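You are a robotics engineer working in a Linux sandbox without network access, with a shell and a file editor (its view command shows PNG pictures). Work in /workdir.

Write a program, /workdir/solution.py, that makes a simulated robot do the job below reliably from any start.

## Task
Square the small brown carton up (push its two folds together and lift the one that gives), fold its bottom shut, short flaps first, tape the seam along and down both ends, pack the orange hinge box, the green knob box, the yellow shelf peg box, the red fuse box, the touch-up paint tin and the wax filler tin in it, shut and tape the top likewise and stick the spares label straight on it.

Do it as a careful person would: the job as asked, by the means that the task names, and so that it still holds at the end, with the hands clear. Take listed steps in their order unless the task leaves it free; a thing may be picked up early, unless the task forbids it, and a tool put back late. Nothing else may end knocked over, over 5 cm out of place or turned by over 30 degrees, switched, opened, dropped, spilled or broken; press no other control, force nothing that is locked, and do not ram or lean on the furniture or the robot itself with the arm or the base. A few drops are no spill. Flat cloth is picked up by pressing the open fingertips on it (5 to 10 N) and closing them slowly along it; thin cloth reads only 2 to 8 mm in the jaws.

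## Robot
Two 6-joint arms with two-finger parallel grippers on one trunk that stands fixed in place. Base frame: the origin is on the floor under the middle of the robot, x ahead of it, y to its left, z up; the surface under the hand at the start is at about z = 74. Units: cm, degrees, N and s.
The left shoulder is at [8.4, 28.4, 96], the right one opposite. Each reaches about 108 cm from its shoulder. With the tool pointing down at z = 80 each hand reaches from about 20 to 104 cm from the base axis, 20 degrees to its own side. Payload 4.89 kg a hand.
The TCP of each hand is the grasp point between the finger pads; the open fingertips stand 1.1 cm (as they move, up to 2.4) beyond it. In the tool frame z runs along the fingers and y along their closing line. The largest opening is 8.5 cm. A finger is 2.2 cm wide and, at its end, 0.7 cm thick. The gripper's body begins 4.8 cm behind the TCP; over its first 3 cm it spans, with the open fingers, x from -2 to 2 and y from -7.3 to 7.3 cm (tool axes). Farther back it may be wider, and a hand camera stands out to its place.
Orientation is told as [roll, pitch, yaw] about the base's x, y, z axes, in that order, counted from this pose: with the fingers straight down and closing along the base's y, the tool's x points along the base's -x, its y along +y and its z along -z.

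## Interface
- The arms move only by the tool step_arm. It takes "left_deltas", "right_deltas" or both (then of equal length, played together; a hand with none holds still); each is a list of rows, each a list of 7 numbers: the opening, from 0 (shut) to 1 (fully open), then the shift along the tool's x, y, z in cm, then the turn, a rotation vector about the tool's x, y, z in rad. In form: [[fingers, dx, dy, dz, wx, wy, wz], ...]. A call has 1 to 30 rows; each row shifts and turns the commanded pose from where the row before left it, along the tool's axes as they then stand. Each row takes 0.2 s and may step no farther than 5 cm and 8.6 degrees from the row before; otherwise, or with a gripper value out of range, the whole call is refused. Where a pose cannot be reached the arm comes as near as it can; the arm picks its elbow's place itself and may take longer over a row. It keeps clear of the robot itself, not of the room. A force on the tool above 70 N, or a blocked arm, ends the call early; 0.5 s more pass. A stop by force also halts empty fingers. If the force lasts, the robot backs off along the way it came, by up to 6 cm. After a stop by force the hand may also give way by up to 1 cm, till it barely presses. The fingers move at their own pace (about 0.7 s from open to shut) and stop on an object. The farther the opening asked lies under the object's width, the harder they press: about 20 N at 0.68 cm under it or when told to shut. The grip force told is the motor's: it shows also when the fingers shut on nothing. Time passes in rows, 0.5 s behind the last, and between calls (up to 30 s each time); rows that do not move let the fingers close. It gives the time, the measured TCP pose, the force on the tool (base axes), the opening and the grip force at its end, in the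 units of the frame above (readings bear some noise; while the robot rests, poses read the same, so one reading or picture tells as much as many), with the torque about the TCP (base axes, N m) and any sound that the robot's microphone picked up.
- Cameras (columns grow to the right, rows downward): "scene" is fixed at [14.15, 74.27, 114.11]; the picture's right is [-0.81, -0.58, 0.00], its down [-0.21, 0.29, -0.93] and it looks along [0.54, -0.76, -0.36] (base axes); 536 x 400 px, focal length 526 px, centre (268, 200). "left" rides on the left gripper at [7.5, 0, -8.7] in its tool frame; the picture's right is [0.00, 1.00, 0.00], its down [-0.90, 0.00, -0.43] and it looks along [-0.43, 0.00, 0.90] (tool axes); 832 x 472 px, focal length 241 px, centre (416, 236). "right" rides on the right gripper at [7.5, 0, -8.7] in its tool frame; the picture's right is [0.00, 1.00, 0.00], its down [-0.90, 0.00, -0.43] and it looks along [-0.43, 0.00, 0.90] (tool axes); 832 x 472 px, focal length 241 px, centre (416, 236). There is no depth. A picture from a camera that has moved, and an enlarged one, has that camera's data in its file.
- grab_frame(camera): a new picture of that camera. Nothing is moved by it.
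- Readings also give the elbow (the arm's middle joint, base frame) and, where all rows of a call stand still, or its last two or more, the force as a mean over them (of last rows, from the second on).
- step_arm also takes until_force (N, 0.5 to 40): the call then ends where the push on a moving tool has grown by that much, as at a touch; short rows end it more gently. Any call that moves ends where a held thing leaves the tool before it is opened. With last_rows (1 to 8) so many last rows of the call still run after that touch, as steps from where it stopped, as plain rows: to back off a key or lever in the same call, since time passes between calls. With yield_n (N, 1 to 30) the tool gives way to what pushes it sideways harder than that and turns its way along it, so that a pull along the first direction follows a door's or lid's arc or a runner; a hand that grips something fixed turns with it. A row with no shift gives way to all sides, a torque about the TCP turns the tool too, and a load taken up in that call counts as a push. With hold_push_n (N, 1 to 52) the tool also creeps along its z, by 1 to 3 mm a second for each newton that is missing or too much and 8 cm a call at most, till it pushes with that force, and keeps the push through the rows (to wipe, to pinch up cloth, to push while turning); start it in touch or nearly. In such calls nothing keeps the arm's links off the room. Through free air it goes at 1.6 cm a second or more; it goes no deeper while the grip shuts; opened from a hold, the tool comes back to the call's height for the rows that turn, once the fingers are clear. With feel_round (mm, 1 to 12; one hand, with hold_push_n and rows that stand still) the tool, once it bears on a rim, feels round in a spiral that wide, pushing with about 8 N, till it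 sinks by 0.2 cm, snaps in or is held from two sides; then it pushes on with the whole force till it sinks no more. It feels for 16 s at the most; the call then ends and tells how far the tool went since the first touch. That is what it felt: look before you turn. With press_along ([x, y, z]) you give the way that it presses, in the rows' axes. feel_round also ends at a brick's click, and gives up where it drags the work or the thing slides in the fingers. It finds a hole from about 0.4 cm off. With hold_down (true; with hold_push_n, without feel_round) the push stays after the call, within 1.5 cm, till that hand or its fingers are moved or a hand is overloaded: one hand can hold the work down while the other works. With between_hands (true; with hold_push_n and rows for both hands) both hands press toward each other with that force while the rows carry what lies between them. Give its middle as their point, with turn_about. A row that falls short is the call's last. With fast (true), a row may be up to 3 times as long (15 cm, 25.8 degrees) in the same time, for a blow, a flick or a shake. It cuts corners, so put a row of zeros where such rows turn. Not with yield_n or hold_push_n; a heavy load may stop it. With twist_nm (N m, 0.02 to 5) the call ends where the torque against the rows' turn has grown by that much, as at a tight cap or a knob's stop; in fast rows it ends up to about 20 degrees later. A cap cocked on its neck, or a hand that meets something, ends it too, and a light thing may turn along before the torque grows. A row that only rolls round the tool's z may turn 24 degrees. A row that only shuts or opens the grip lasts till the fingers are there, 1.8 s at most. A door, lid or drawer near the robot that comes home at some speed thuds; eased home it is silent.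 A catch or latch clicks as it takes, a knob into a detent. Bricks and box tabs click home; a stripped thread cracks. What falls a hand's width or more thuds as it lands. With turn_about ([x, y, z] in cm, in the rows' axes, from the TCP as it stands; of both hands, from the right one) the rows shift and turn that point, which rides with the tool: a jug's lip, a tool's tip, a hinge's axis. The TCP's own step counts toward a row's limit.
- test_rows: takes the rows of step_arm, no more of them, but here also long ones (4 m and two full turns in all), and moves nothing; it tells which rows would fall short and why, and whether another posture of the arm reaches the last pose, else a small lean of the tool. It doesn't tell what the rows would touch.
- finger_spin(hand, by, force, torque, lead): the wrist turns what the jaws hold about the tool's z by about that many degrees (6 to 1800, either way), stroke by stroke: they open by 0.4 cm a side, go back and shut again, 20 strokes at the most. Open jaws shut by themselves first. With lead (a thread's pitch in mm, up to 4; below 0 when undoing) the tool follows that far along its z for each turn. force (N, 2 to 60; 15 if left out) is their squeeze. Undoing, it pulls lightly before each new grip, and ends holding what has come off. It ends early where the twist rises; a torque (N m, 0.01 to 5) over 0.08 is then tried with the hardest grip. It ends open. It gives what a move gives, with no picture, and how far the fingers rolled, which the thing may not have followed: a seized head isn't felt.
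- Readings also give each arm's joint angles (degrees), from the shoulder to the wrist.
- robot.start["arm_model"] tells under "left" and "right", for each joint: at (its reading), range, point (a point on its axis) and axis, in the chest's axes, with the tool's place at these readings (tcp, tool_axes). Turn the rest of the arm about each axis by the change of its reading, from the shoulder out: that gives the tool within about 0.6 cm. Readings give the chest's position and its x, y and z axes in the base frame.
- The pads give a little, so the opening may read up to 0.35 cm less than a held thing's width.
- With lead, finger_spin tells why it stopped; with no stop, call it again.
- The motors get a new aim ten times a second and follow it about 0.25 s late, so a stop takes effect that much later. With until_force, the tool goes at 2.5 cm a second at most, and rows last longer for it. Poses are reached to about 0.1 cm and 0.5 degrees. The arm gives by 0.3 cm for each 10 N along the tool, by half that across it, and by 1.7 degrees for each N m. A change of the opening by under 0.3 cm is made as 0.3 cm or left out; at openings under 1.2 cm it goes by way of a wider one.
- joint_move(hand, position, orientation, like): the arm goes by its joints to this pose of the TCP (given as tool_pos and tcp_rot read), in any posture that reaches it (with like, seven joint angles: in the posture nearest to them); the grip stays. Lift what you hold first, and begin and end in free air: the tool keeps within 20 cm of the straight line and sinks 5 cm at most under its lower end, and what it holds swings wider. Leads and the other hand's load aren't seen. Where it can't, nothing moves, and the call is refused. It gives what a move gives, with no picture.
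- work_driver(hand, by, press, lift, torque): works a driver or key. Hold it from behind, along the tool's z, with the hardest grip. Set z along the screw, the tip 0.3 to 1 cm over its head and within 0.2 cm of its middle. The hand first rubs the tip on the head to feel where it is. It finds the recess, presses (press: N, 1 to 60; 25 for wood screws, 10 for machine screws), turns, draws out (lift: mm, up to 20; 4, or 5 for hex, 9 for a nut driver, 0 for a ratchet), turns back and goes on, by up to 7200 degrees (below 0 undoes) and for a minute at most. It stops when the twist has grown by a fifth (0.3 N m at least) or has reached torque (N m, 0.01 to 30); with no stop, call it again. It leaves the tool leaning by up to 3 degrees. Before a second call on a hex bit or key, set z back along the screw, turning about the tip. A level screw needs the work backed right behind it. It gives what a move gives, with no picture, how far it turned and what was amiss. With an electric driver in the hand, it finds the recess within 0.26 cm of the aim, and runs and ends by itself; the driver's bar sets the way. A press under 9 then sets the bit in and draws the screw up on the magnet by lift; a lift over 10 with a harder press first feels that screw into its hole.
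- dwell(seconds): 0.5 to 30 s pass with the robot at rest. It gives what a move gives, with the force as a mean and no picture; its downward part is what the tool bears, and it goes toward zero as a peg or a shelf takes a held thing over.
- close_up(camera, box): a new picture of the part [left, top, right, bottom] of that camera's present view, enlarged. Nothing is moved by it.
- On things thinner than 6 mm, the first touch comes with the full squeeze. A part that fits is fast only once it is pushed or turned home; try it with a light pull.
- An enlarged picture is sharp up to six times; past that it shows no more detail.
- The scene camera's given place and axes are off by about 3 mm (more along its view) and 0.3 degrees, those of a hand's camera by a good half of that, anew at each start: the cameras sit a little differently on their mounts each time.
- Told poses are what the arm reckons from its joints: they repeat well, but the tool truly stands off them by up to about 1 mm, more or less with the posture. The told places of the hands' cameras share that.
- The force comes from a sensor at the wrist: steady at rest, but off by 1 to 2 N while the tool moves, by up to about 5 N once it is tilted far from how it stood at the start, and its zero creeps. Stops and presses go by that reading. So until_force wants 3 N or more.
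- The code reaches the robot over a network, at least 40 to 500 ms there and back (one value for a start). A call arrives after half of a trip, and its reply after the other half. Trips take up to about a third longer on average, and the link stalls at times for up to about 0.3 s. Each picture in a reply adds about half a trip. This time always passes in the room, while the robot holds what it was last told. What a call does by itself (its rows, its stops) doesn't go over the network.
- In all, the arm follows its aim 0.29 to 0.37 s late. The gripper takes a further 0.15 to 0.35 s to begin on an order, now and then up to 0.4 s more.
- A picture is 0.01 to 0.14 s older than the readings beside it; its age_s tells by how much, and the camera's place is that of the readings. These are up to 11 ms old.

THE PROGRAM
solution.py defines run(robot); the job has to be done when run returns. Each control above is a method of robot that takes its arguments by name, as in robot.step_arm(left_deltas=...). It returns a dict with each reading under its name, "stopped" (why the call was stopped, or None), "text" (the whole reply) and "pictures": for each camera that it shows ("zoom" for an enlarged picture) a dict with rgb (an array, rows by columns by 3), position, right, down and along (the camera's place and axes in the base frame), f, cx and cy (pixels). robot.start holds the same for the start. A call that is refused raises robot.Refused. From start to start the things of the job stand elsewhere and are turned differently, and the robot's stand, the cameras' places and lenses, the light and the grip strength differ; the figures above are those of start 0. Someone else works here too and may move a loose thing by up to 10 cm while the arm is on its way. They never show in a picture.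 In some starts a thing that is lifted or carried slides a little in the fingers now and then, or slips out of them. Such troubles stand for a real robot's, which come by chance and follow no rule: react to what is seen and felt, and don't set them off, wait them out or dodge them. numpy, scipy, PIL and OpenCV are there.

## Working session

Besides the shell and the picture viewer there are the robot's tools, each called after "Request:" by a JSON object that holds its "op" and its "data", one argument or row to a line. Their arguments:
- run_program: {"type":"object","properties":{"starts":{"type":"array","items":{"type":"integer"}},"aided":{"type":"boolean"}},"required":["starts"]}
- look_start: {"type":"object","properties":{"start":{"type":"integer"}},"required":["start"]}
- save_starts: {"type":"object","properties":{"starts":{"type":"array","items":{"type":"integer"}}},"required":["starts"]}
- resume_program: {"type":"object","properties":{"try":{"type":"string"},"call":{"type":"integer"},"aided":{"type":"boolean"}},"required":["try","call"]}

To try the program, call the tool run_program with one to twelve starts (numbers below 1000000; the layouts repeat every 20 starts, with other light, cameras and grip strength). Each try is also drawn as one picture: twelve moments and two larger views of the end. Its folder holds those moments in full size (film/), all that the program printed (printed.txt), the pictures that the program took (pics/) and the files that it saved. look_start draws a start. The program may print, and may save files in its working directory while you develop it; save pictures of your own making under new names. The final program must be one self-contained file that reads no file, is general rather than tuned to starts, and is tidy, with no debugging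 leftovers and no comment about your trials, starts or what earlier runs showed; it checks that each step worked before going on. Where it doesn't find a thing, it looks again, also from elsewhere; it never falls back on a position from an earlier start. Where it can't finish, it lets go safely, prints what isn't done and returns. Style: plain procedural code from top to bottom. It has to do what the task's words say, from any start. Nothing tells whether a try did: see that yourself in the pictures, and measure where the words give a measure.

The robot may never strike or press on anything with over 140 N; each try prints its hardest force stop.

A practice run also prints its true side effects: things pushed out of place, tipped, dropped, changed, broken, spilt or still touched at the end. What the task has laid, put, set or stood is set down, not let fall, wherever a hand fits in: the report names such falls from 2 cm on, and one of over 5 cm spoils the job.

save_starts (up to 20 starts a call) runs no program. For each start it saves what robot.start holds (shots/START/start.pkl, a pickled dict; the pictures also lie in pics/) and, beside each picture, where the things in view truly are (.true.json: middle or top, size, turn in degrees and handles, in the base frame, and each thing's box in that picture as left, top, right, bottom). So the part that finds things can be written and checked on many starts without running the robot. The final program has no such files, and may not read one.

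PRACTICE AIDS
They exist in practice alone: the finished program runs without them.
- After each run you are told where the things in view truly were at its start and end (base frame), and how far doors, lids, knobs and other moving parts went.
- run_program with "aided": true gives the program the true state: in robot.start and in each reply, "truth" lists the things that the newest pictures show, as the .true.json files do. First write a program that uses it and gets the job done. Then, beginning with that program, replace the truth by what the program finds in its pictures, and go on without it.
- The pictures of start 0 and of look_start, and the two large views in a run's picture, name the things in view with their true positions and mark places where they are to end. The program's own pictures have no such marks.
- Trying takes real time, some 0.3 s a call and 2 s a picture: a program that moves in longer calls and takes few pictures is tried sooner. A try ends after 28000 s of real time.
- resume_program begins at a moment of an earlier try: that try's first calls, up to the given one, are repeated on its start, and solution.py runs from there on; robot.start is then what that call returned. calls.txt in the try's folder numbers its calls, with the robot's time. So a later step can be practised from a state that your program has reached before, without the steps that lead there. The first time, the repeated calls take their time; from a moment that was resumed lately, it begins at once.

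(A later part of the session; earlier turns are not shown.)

```bash
cd /workdir && cat src/c_square.py
```

```text
# ---------------------------------------------------------------- the table

def paint(corners, place, margin=0.0):
    """A plan of the footprint of a convex thing."""
    layer = np.zeros((len(PLAN_X), len(PLAN_Y)), np.uint8)
    cv2.fillConvexPoly(layer, cv2.convexHull(np.int32(np.round(cells(world(place, corners))))), 1)
    return (cv2.distanceTransform(1 - layer, cv2.DIST_L2, 5) * GRID <= margin).astype(np.float32)


def room_at(points):
    """How far these points are from anything on the table but the carton."""
    return sample(S["room"], cells(points)[None] + 0.5)[0]


OVERVIEWS = ((0, 0, 0), (4, -12, -6), (-8, 8, 0))


def overview(shift):
    """A picture of the table from high above with each hand."""
    raise_hands(112)
    set_opening(left=8.5, right=8.5)
    R = rot(Y, -8) @ DOWN
    travel(left=(vec(62, 30, 124) + shift, R), right=(vec(62, -18, 124) + shift, R))
    return [photo(hand) for hand in HANDS]


def survey():
    """Finds the flat carton, the gun, the label, the table's edge and the free room."""
    for shift in OVERVIEWS:
        left, right = overview(shift)
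        S["flat"], (S["gun"], _) = see_flat([left, right]), see_gun(right)
        if S["flat"] is not None and S["gun"] is not None:
            S["label"] = see_label(right, where=(PLAN_Y < S["gun"][1] + 4) * around(S["gun"], 45))
            if S["label"] is not None:
                break
    else:
        raise Failed("the carton, the tape gun or the label was not found")
    S["gun home"] = S["gun"]
    bare = np.maximum(*(plan(picture, 1 - not_table(picture), 0) for picture in (left, right)))
    S["edge"] = PLAN_X[np.argmax(bare[:, (PLAN_Y > -40) & (PLAN_Y < 50)].mean(1) > 0.3)]
    free = (mean_near(bare, 0.5) > 0.45) | (paint(FLAT, S["flat"], 0.9) > 0) | (PLAN_X < S["edge"] + 1)[:, None]
    free = cv2.morphologyEx(np.uint8(free), cv2.MORPH_CLOSE, np.ones((5, 5), np.uint8))
    S["room"] = cv2.distanceTransform(free, cv2.DIST_L2, 5) * GRID
    large = cv2.morphologyEx(1 - free, cv2.MORPH_OPEN, cv2.getStructuringElement(cv2.MORPH_ELLIPSE, (53, 53)))
    seen = sum(plan(picture, picture["free"], 0) for picture in (left, right)) > 0
    S["backdrop"] = cv2.distanceTransform(1 - large * seen, cv2.DIST_L2, 5) * GRID


def work_place():
    """Where the standing carton can be turned round freely and is within easy reach of both hands."""
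    x, y = np.meshgrid(PLAN_X, PLAN_Y, indexing="ij")
    cost = (np.hypot(x - max(S["edge"] + 12, 63), 0.7 * (y - max(S["label"][1] + 38, S["gun"][1] + 23, 3)))
            + 6 * np.maximum(15 - S["room"], 0) + 6 * np.maximum(S["edge"] + 10 - x, 0))
    return np.r_[peak(-cost)[1], 0]


# ---------------------------------------------------------------- squaring up

TIP_EDGE = vec(-1.1, 0, 2.2)           # the inner edge of the half-open fingertips, in the tool frame
FOLD = 17.75
FINGER_ROOM = np.vstack([block(np.arange(-3.5, 3.6), (FOLD + 1.5, FOLD + 3, FOLD + 4.3), (0,)),
                         block(np.arange(-5, 5.1), (-FOLD - 1.5, -FOLD - 3.6), (0,))])
FLAT_RIM = np.vstack([block((-12.45, 12.45), np.linspace(-FOLD, FOLD, 19), (0,)),
                      block(np.linspace(-12.45, 12.45, 13), (-FOLD, FOLD), (0,))])


def look_at_flat():
    """Measures the flat carton afresh from just above its folds."""
    raise_hands(100)
    set_opening(left=4.25, right=4.25)
    poses = {hand: leaned_in(hand, (world(S["flat"], (0, 13 * side, 27)), leaning(rot(Z, S["flat"][2]) @ Y * side, 8)))
             for hand, side in SIDE.items()}
    travel(**poses)
    place = see_flat([photo(hand) for hand in HANDS])
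    if place is None or np.linalg.norm(place[:2] - S["flat"][:2]) > 2:
        survey()
        return False
    S["flat"] = place
    return True


def roomier_place():
    """The nearest place to which the flat carton can slide so that there is room at both folds."""
    flat = S["flat"]
    start = min(room_at(world(flat, FLAT_RIM)).min(), 0.8)

    def cost(change):
        way = min(room_at(world(flat + change * k, FLAT_RIM)).min() for k in (0.5, 1))
        fingers = room_at(world(flat + change, FINGER_ROOM))
        return (np.hypot(*change[:2]) + 0.2 * abs(change[2]) + 0.3 * max(abs(flat[2] + change[2]) - 20, 0)
                + 15 * max(start - way, 0) + 12 * max(0.5 - fingers.min(), 0) + 30 * (fingers < 0.1).mean()
                + 5 * max(S["edge"] + 9 - flat[0] - change[0], 0))

    changes = block(np.arange(-8, 4.1), np.arange(-5, 5.1, 0.5), flat[2] * vec(0, -0.25, -0.5, -1))
    return flat + min(changes, key=cost)


def slide_flat(goal):
    """Presses on the flat carton with both hands and draws it along."""
    def poses(place, height):
        along = rot(Z, place[2]) @ Y
        return {hand: (world(place, (0, 11 * side, height + 2.2)), leaning(along * side, 0)) for hand, side in SIDE.items()}

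    flat = S["flat"]
    travel(**poses(flat, 2.5))
    tare(*HANDS)
    go(**poses(flat, 0.45), speed=0.5)
    path = [poses(flat + (goal - flat) * k, 0.45) for k in np.linspace(0, 1, 13)[1:]]
    play_both(path)
    travel(**poses(goal, 4), speed=1)
    S["flat"] = goal


def play_both(path, **options):
    return play(**{hand: [poses[hand] for poses in path] for hand in HANDS}, **options)


def squaring_poses(angle, raised, press, floor):
    """Fingertips on the two folds of the carton, opened by `angle`, its left side raised by `raised`."""
    place = S["flat"]
    along = rot(Z, place[2]) @ Y
    hinge = world(place, (0, -3.25, CARDBOARD + floor))
    lean = np.interp(angle, (20, 90), (5, 25))
    left, right = leaning(along, lean), leaning(-along, 5)
    left_tip = (hinge + 21 * (along * cos(raised) + Z * sin(raised)) + left[:, 2] * 1.2
                + along * (CARDBOARD * sin(min(angle, 90)) - press))
    left_tip -= left[:, 2] * min(left_tip[2] - TABLE - floor - 0.1, 0) / left[2, 2]
    left_tip[2] = max(left_tip[2], TABLE + floor + 0.1 + 2.2 * sin(lean))
    right_tip = (hinge + 14.5 * (Z * sin(angle - raised) - along * cos(angle - raised)) + along * press
                 + right[:, 2] * np.interp(angle, (2, 8, 40, 90), (0, 0.2, 0.4, 0.5)))
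    return dict(left=(left_tip - left @ TIP_EDGE, left), right=(right_tip - right @ TIP_EDGE, right))


def push_folds():
    """Pushes the folds together, lifts the right one and bends the creases well past square, so that they stay."""
    beside = squaring_poses(2, 0, -0.9, 0)
    travel(**{hand: moved(pose, Z * 7) for hand, pose in beside.items()})
    if go(**{hand: moved(pose, Z * 0.6) for hand, pose in beside.items()}, until_force=6):
        return
    go(left=moved(beside["left"], -Z * 0.8), speed=0.15, until_force=4)
    floor = float(np.clip(measured("left")[0][2] - beside["left"][0][2] + 0.1, -0.3, 0.3))
    travel(**squaring_poses(2, 0, -0.9, floor))
    tare(*HANDS)
    go(**squaring_poses(2, 0, 0.9, floor), speed=0.3)
    if squeeze(rot(Z, S["flat"][2]) @ Y) < 8:
        return
    opening = np.r_[np.arange(2.5, 8, 0.5), np.arange(8, 20, 1.5), np.arange(20, 135.1, 2.5)]
    play_both([squaring_poses(a, np.interp(a, (45, 90, 120, 150), (0, 20, 40, 62)),
                              np.interp(a, (6, 20, 50), (0.9, 0.15, 0)), floor) for a in opening])
    back = [squaring_poses(a, np.interp(a, (95, 135), (0, 51)), 0, floor) for a in np.linspace(135, 92, 18)[1:]]
    if play_both(back):
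        travel(**back[-1], speed=1.5)


def squeeze(axis):
    """How hard the hands press toward each other; the axis points to the left hand."""
    return (force("left") - force("right")) @ axis / 2


def square_up():
    for attempt in range(7):
        if not look_at_flat():
            continue
        goal = roomier_place()
        if np.abs(goal - S["flat"]).max() > 0.7 and attempt < 3:
            slide_flat(goal)
            continue
        push_folds()
        along = rot(Z, S["flat"][2]) @ Y
        travel(left=moved(S["left"], along + Z * 3), right=moved(S["right"], Z * 3 - along * 2), speed=0.6)
        S["carton"] = np.r_[world(S["flat"], (0, 6.5, 0))[:2], S["flat"][2]]
        if look_at_carton([lying(WALL / 2 + FLAP, skew) for skew in (0, 1.5, 3, 5)], needed=False):
            S["work"] = work_place()
            return
    raise Failed("the carton would not square up")


# ---------------------------------------------------------------- handling the squared carton

def watch_pose(hand, top, shift=0.0):
    out = Y * SIDE[hand]
    return leaned_in(hand, (vec(*S["carton"][:2], TABLE + top + 19 + shift) + out * (14 + shift), leaning(out, 18)))


def look_at_carton(shapes, hands=HANDS, needed=True, shift=0):
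    """Measures the carton's place afresh. Returns the pictures that showed it."""
    top = max(shape[:, 2].max() for shape in shapes)
    raise_hands(TABLE + top + 6, hands)
    for farther in (0, 5):
        travel(**{hand: watch_pose(hand, min(top, 21), shift + farther) for hand in hands})
        pictures = [photo(hand) for hand in hands]
        place = see_carton(pictures, shapes, S["carton"])
        if place is not None:
            S["carton"] = place
            return pictures
    if needed:
        raise Failed("the carton does not stand as it should")
    return None


def carry(goal, heights, grab, roll=0, across=False):
    """Holds the carton between both hands and sets it down at another place.

    `heights` are those of its middle before and after, `grab` is where the fingertips press, from its middle.
    With roll=1 it turns a quarter round its long axis, its near side up. `across` takes it by its long walls."""
    start = S["carton"]
    heading = wrap(start[2] + 90 * across, 180)
    axis, half = rot(Z, heading) @ Y, WIDE if across else LONG
    change = goal - start

    def poses(k, lift, gap):
        turn = rot(Z, change[2] * k) @ rot(axis, 90 * roll * k)
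        middle = world(start + change * k, (0, 0, lift))
        up, result = turn @ rot(axis, -60 * roll) @ Z, {}
        for hand, side in SIDE.items():
            out = turn @ axis * side
            away = max(0, side * axis[0], side * (rot(Z, change[2]) @ axis)[0])
            spot = middle + turn @ rot(Z, heading) @ grab + out * (half + gap)
            R = leaning(out, 30 if roll else 22 - 20 * away, up)
            R = leaned_in(hand, (spot - R @ TIP_EDGE, R))[1]
            result[hand] = spot - R @ TIP_EDGE, R
        return result

    set_opening(left=4.6, right=4.6)
    travel(**poses(0, heights[0] + 11, 3))
    if go(**poses(0, heights[0], 3), until_force=6):
        return False
    tare(*HANDS)
    gap = -0.35
    go(**poses(0, heights[0], gap), speed=0.5)
    if squeeze(axis) < 3:
        travel(**poses(0, heights[0], 3))
        return False
    gap -= np.clip((11 - squeeze(axis)) / 30, -0.2, 0.2)
    path = [poses(0, heights[0] + lift, gap) for lift in (0, 0.4, 0.8)]
    for k in np.linspace(0, 1, 19)[1:]:
        lift = (heights[0] * cos(90 * k) + heights[1] * sin(90 * k) + 1.5) if roll else heights[0] + 0.8
        path.append(poses(k, lift, gap))
    play_both(path)
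    go(**poses(1, heights[1] - 0.1, gap), speed=0.4)
    travel(**poses(1, heights[1], 2), speed=0.6)
    travel(**poses(1, heights[1] + 11, 3))
    S["carton"] = np.r_[goal[:2], wrap(goal[2], 180)]
    return True


def quarter_turn(shapes, heights, grab):
    """Rolls the carton onto its next side, at the work place."""
    for attempt in range(3):
        if carry(S["work"], heights, grab, roll=1):
            return
        look_at_carton(shapes)
    raise Failed("the carton could not be turned")


OPEN_MIDDLE = WALL / 2 + FLAP          # height of the middle when the carton stands on its open flaps
SHUT_MIDDLE = WALL / 2 + CARDBOARD


def stand_bottom_up():
    quarter_turn([lying(OPEN_MIDDLE, skew) for skew in (0, 1.5, 3, 5)], (WIDE, OPEN_MIDDLE), vec(0, 0, 2))
    S["middle"] = OPEN_MIDDLE


def turn_upright():
    quarter_turn([standing()], (OPEN_MIDDLE, WIDE), vec(-1, 0, 1))
    shapes = [lying(SHUT_MIDDLE)]
    look_at_carton(shapes)
    quarter_turn(shapes, (WIDE, SHUT_MIDDLE), vec(-2, 0, 1))
    S["middle"] = SHUT_MIDDLE


def astray():
    return np.linalg.norm(S["carton"][:2] - S["work"][:2]) > 4 or abs(S["carton"][2]) > 9


def swing(angle, across=False):
    """Turns the standing carton about the vertical and brings it back to the work place."""
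    for attempt in range(3):
        goal = np.r_[S["work"][:2], S["carton"][2] + wrap(angle - S["carton"][2], 180)]
        if carry(goal, (S["middle"],) * 2, vec(0, 0, 2.2), across=across):
            return
        look_at_carton([standing()])
    raise Failed("the carton could not be turned round")
```

```bash
cd /workdir && cat src/d_close.py
```

```text
# ---------------------------------------------------------------- folding the flaps

def shut_top():
    """The height of the shut flaps' outer face above the table."""
    return S["middle"] + SHUT_MIDDLE


def carton_gap(points):
    return box_gap(S["carton"], (WIDE, LONG, shut_top() + FLAP), points)


def flap_pose(hinge, out, angle, radius, R, tip):
    """Fingertips on the outer face of a flap that is folded in by `angle`, that far from its hinge."""
    along, face = Z * cos(angle) - out * sin(angle), out * cos(angle) + Z * sin(angle)
    stand_off = CARDBOARD + 1.1 * abs(R[:, 0] @ face) + 0.7 * abs(R[:, 1] @ face)
    return hinge + along * radius + face * stand_off - R[:, 2] * tip, R


def fold_short_flaps():
    """Bends both short flaps far down into the carton, so that they spring back only to level."""
    def poses(angle, away=0.0, up=0.0):
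        result = {}
        for hand, side in SIDE.items():
            out = rot(Z, S["carton"][2]) @ Y * side
            hinge = world(S["carton"], (0, 10.5 * side, shut_top() - 2 * CARDBOARD))
            R = leaning(out, np.interp(angle, (90, 170), (28, 7)))
            result[hand] = moved(flap_pose(hinge, out, angle, 4.2, R, 2.2), out * away + Z * up)
        return result

    for attempt in range(3):
        look_at_carton([standing(0, 0), standing(0, 85)])
        set_opening(left=3.0, right=3.0)
        travel(**poses(0, 3, 7))
        if not go(**poses(0, 1.2), until_force=5):
            break
    tare(*HANDS)
    play_both([poses(angle) for angle in np.linspace(0, 130, 21)])
    for angle in (143, 153, 162, 170):
        go(**poses(angle), speed=0.4)
        if max(np.linalg.norm(force(hand)) for hand in HANDS) > 14:
            break
    if angle < 148:
        raise Failed("something is in the way of the short flaps")
    play_both([poses(a) for a in np.linspace(angle, 80, 12)])
    travel(**poses(80, 3, 10))


def fold_long_flaps():
    """Folds both long flaps down onto the short ones; they spring back half way."""
    def poses(angle, away=0.0, up=0.0):
        result, turn = {}, rot(Z, S["carton"][2])
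        for hand, side in SIDE.items():
            out = turn @ X * -side
            hinge = world(S["carton"], (-7.25 * side, 0, shut_top() - CARDBOARD))
            radius = np.interp(angle, (10, 70), (6.0, 4.2))
            result[hand] = moved(flap_pose(hinge, out, angle, radius, leaning(turn @ Y * side, 42), 2.35), out * away + Z * up)
        return result

    for attempt in range(3):
        look_at_carton([standing(0, 85), standing(10, 85)])
        set_opening(left=0, right=0)
        travel(**poses(0, 1.5, 6))
        if not go(**poses(0, 1.2), until_force=5):
            break
    tare(*HANDS)
    angle = 8
    for attempt in range(40):
        go(**poses(angle), speed=0.4)
        if max(np.linalg.norm(force(hand)) for hand in HANDS) < 8 + attempt / 3:
            angle += 7
        if angle > 44:
            play_both([poses(a) for a in np.linspace(angle, 91, 10)])
            angle = 91
            break
    play_both([poses(a) for a in np.linspace(angle, max(angle - 60, 0), 9)])
    travel(**poses(max(angle - 60, 0), 1, 9))
    return angle > 80


def fold_flaps():
    for attempt in range(3):
        fold_short_flaps()
        if fold_long_flaps():
            return
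    raise Failed("the long flaps would not fold down")


# ---------------------------------------------------------------- the tape gun

GUN_GRIP = vec(3.5, 0, 3.2)            # where the TCP takes the handle, in the gun's frame
GUN_ROLLER = vec(23.7, -3.1, 2.9)
GUN_LEAN = 34                          # so far back that the handle's end bears on the hand
GUN_CARRY = 13                         # just clear of the dispenser
BESIDE = (-21, 4, 45)                  # the gun's way to the carton and back leads through here
ROLLER_RADIUS = 1.2
TAPE_FORCE = 6.5


def gun_grip_pose(place, up=0.0):
    return world(place, GUN_GRIP + Z * up), rot(Z, place[2]) @ rot(Y, -GUN_LEAN) @ DOWN


def gun_gap(points):
    """How near these points come to the gun's neighbours, the carton and the label's dispenser."""
    return min(carton_gap(points), box_gap(S["label"], (6, 3.7, DISPENSER), points))


def look_at_gun():
    """Measures the gun's place afresh. Tells how it lies, or None if it was not where it was thought to be."""
    raise_hands(TABLE + 30, ["right"])
    set_opening(right=5.5)
    if "tape gun" in S["lost"]:
        swivel("right", drawn_in("right", (world(S["gun"], (7, 0, 38)), DOWN)))
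    else:
        swivel("right", gun_grip_pose(S["gun"], 28))
        travel(right=moved(gun_grip_pose(S["gun"], 15), rot(Z, S["gun"][2]) @ X * -4))
    place, lie = see_gun(photo("right"))
    for shift in OVERVIEWS:
        if place is None:
            place, lie = see_gun(overview(shift)[1])
    if place is None:
        raise Failed("the tape gun was not found")
    moved_by = np.linalg.norm(place[:2] - S["gun"][:2]) + 0.15 * abs(wrap(place[2] - S["gun"][2]))
    S["gun"] = place
    return lie if moved_by < 3 else None


def grasp_gun(pose):
    travel(right=moved(pose, Z * 5.5))
    if go(right=pose, speed=1, until_force=8) and S["right"][0][2] > pose[0][2] + 0.8:
        return False
    return grasp("right", "tape gun", 1.5, 3.9)


def drag_gun():
    """Presses on the gun's roll and draws it toward the open table."""
    roll = world(S["gun"], (GUN_ROLL[0], 0, 7.7))
    ways = [rot(Z, S["gun"][2] + angle) @ X * 8 for angle in range(-120, 121, 15)]
    way = max(ways, key=lambda w: min(gun_gap((roll + w)[None]), roll[0] + w[0] - S["edge"] - 4, 96 - roll[0] - w[0]))
    pose = min((leaned_in("right", (roll, rot(Z, angle) @ DOWN)) for angle in (0, 45, -45, 90, -90)),
               key=lambda p: -min(gun_gap(hand_outline(p, 0)), 2))
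    set_opening(right=0)
    travel(right=moved(pose, Z * 8))
    if go(right=moved(pose, -Z), speed=0.5, until_force=5):
        go(right=moved(S["right"], -Z * 0.3))
        go(right=moved(S["right"], way), speed=0.5, until_force=20)


def tip_gun_over(pose):
    """Rolls a gun that stands on edge about its handle, so that it comes to lie flat."""
    nose = rot(Z, S["gun"][2]) @ X
    tipped = max(((pose[0] + Z * 2, rot(nose, angle) @ pose[1]) for angle in (50, -50)),
                 key=lambda p: min(gun_gap(hand_outline(p, 5.5)), 3) - p[1][0, 2])
    go(right=tipped, speed=0.5, turn=4, until_force=20)
    grip("right", 6.5)
    travel(right=moved(S["right"], Z * 3 - S["right"][1][:, 2] * 6), speed=1)


def lay_gun_right(hub_up):
    """Takes a fallen gun by the end of its handle, lets it pivot till it hangs, and lays it down as it lay at first."""
    place, home, end, length = S["gun"], S["gun home"], vec(-3, 0, 2.9), 28.2
    poses = []
    for back, aside in itertools.product((10, 30, -10), (0, 15, -15)):
        R = rot(Z, place[2]) @ rot(X, aside) @ rot(Y, -back) @ DOWN @ rot(Z, 0 if hub_up else 180)
        p, R = leaned_in("right", (world(place, end + Z * abs(aside) / 25), R))
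        roll = wrist_roll("right", (p, R))
        poses.append((p, rot(Z, np.clip(roll, -162, 162) - roll) @ R))
    pose = max(poses, key=lambda p: min(gun_gap(hand_outline(p, 5.5)), 1.5))
    if gun_gap(hand_outline(pose, 5.5)) < 0:
        return drag_gun()
    swivel("right", drawn_in("right", moved(pose, Z * 28)))
    if not grasp_gun(pose):
        return
    if width("right") > 2.65:
        return tip_gun_over(pose)
    travel(right=drawn_in("right", moved(pose, Z * (length + 6))), speed=1.5)
    nose, R = rot(Z, home[2]) @ X, rot(Z, home[2]) @ rot(Y, -42) @ DOWN
    arc = [drawn_in("right", (world(home, end + Z * (length - 2.4) * sin(a)) + nose * length * (1 - cos(a)), R))
           for a in range(90, -1, -3)]
    swivel("right", drawn_in("right", moved(arc[0], Z * 8)))
    travel(right=arc[0], speed=1.5)
    if not play(right=arc[1:-1], until_force=25):
        go(right=moved(arc[-1], -Z * 0.3), speed=0.3, until_force=5)
    grip("right", 5.5)
    S["gun"] = home


def take_gun():
    for attempt in range(10):
        lie = look_at_gun()
        pose = gun_grip_pose(S["gun"])
        if lie is None:
            continue
        if lie == "hub up" and "tape gun" not in S["lost"]:
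            S["gun home"] = S["gun"]
        if lie == "covered":
            drag_gun()
        elif lie == "fallen over" or abs(S["gun"][2]) > 50 or gun_gap(hand_outline(pose, 5.5)) < -1.2:
            lay_gun_right(lie == "hub up")
        elif grasp_gun(pose):
            travel(right=gun_grip_pose(S["gun"], 4), speed=0.8)
            travel(right=gun_grip_pose(S["gun"], GUN_CARRY), speed=2)
            S["roller"], S["gun lean"] = GUN_ROLLER - GUN_GRIP, GUN_LEAN + 5
            return
    raise Failed("the tape gun could not be picked up")


def put_gun_back():
    S["gun"] = S["gun home"]
    travel(right=gun_grip_pose(S["gun"], GUN_CARRY), speed=3, turn=6)
    if not go(right=gun_grip_pose(S["gun"], 1.5), speed=1.5, until_force=14):
        go(right=gun_grip_pose(S["gun"], -0.6), speed=0.3, until_force=5)
    grip("right", 5.5)
    S["lost"].pop("tape gun", None)
    travel(right=gun_grip_pose(S["gun"], 28))


def tidy_gun():
    take_gun()
    put_gun_back()


def gun_axes(slant):
    """The gun upright over the seam, its nose down and, by `slant`, toward the left."""
    along = rot(Z, S["carton"][2]) @ Y
    nose = along * sin(slant) - Z * cos(slant)
    roll_side = -Z * sin(slant) - along * cos(slant)
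    return np.column_stack([nose, roll_side, np.cross(nose, roll_side)])


def gun_pose(along, up, slant):
    """The hand's pose with the middle of the roller that far along the seam and above the shut flaps."""
    axes = gun_axes(slant)
    return world(S["carton"], (0, along, shut_top() + up)) - axes @ S["roller"], axes @ rot(Y, -S["gun lean"]) @ DOWN


def sight_gun():
    """The gun pivots in the pads until its handle bears on the hand. The left camera tells how far it did."""
    across = np.arange(-10, 10, 0.05)
    travel(right=gun_pose(*BESIDE), speed=3, turn=6)
    for attempt in range(4):
        travel(right=gun_pose(-16, 6, 25), speed=3, turn=6)
        lines = np.array([world(S["carton"], block(across, (-16,), (shut_top() + up,))) for up in (5.7, 6.2, 6.7)])
        picture = photo("left", lines[1, [0, -1]] + Z * vec(-5, 5)[:, None])
        band = np.median(sample(like(picture, TAPE[:3] + (3,)), project(picture, lines)), 0)
        filled = np.convolve(band, np.where(np.abs(np.arange(-60, 61)) <= 48, 1, -1) / 97, "same")
        if filled.max() < 0.5:
            return False
        off = across[filled.argmax()]
        S["gun lean"] += np.degrees(np.arcsin(off / S["roller"][0]))
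        if abs(off) < 1.5:
            return True
    return False


def hold_pose(up):
    R = leaning(rot(Z, S["carton"][2]) @ Y, 30)
    return world(S["carton"], (0, 6, shut_top() + up + 0.55)) - R[:, 2] * 1.9, R


def hold_shut():
    """The left hand presses both long flaps down and keeps the carton from sliding."""
    up = -0.7
    for attempt in range(5):
        go(left=hold_pose(up), speed=0.6)
        missing = 16 - force("left")[2]
        if abs(missing) < 3 and abs(up + 0.9) < 0.7:
            return
        up -= np.clip(missing / 22, -0.4, 0.4)
    raise Failed("the long flaps would not lie flat")


def tape_stroke():
    """Rolls tape up the right end wall and along the seam to beyond its middle."""
    along = rot(Z, S["carton"][2]) @ Y
    on_wall, on_top, wall = 57, 15, -LONG - ROLLER_RADIUS

    def touch(pose, way):
        """How much sooner than at that pose the roller touches."""
        travel(right=moved(pose, -way * 2))
        tare("right")
        if not go(right=moved(pose, way * 1.5), speed=0.15, until_force=3):
            raise Failed("the roller did not meet the carton")
        sooner = (pose[0] - measured("right")[0]) @ way
        travel(right=moved(pose, -way * 2.5))
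        return sooner

    def press(pose_at, depth, way):
        """Goes to a pose and finds the depth at which the roller presses as it should."""
        go(right=pose_at(depth), speed=0.4, turn=4)
        for attempt in range(3):
            missing = TAPE_FORCE + force("right") @ way
            if abs(missing) < 1.0:
                break
            depth += np.clip(missing / 12, -0.3, 0.3)
            go(right=pose_at(depth), speed=0.3)
        return depth

    travel(right=gun_pose(-10, 7, on_top), speed=3, turn=6)
    sooner = [touch(gun_pose(-7, ROLLER_RADIUS, on_top), -Z)]
    travel(right=gun_pose(wall - 3, 3.5, on_wall), speed=3, turn=6)
    sooner.append(touch(gun_pose(wall, -2.5, on_wall), along))
    S["roller"][:2] += np.linalg.solve([(-Z @ gun_axes(on_top))[:2], (along @ gun_axes(on_wall))[:2]], sooner)

    hold_shut()
    travel(right=gun_pose(wall - 1, -4.9, on_wall))
    tare("right")
    depth = 0.45
    for up in (-4.9, -3.5, -2.1, -0.7):
        depth = press(lambda d: gun_pose(wall + d, up, on_wall), depth, along)
    S["carton"][:2] += along[:2] * (depth - 0.45)
    corner = [(wall + 0.3, -0.2), (wall + 0.25, 0.4), (wall + 0.45, 0.9), (wall + 0.9, 1.3), (wall + 1.5, 1.5), (-9.8, 1.5)]
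    play(right=[gun_pose(*spot, slant) for spot, slant in zip(corner, np.linspace(on_wall, on_top, 7)[1:])])
    tare("right")
    depth = 0.3
    for spot in (-9.8, -8.3, -6.5, -4.5, -2.5, -0.5, 1.5):
        depth = press(lambda d: gun_pose(spot, ROLLER_RADIUS - d, on_top), depth, -Z)
    travel(right=gun_pose(0, 4, on_top), speed=1)


def tape_shows(pictures, hand):
    """Whether tape lies on the half of the seam on that hand's side, and down the wall there."""
    def deeper(picture, along, height):
        """How much deeper the colour is on the seam than beside it."""
        lines = [block((x,), np.multiply(along, SIDE[hand]), height) for x in (-1.2, 1.2, -4.2, 4.2)]
        saturation = sample(picture["saturation"], project(picture, world(S["carton"], lines)))
        return saturation[:2].max(0) - saturation[2:].mean(0)

    seam = np.maximum(*(deeper(picture, np.arange(0.9, 9.5, 1.7), (shut_top() + 0.2,)) for picture in pictures))
    wall = deeper(pictures[HANDS.index(hand)], (LONG,), shut_top() - vec(1.5, 2.8, 4.1))
    return seam.min() > 0.15 and wall.min() > 0.08


def tape_half():
    """Tapes the right half of the seam and the right end wall."""
    take_gun()
    set_opening(left=8.5)
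    look_at_carton([standing(), standing(44)], ["left"])
    if sight_gun():
        set_opening(left=6.0)
        travel(left=hold_pose(7))
        tare("left")
        hold_shut()
        tape_stroke()
        play(left=[hold_pose(3)], right=[gun_pose(-9, 4, 20)])
        travel(left=hold_pose(8), right=gun_pose(*BESIDE), speed=3, turn=6)
    put_gun_back()


def tape_seam():
    """Tapes one half of the seam, turns the carton round in three goes and tapes the other half."""
    for attempt in range(10):
        pictures = look_at_carton([standing(), standing(44)])
        if attempt == 0 and "tape gun" in S["lost"]:
            if tried(tidy_gun):
                let_go()
        elif astray():
            swing(0, across=abs(S["carton"][2]) > 65)
        elif not tape_shows(pictures, "right"):
            tape_half()
        elif not tape_shows(pictures, "left"):
            swing(50)
            look_at_carton([standing()])
            swing(130, across=True)
            look_at_carton([standing()])
            swing(180)
        else:
            return
    raise Failed("the tape would not stick")
```

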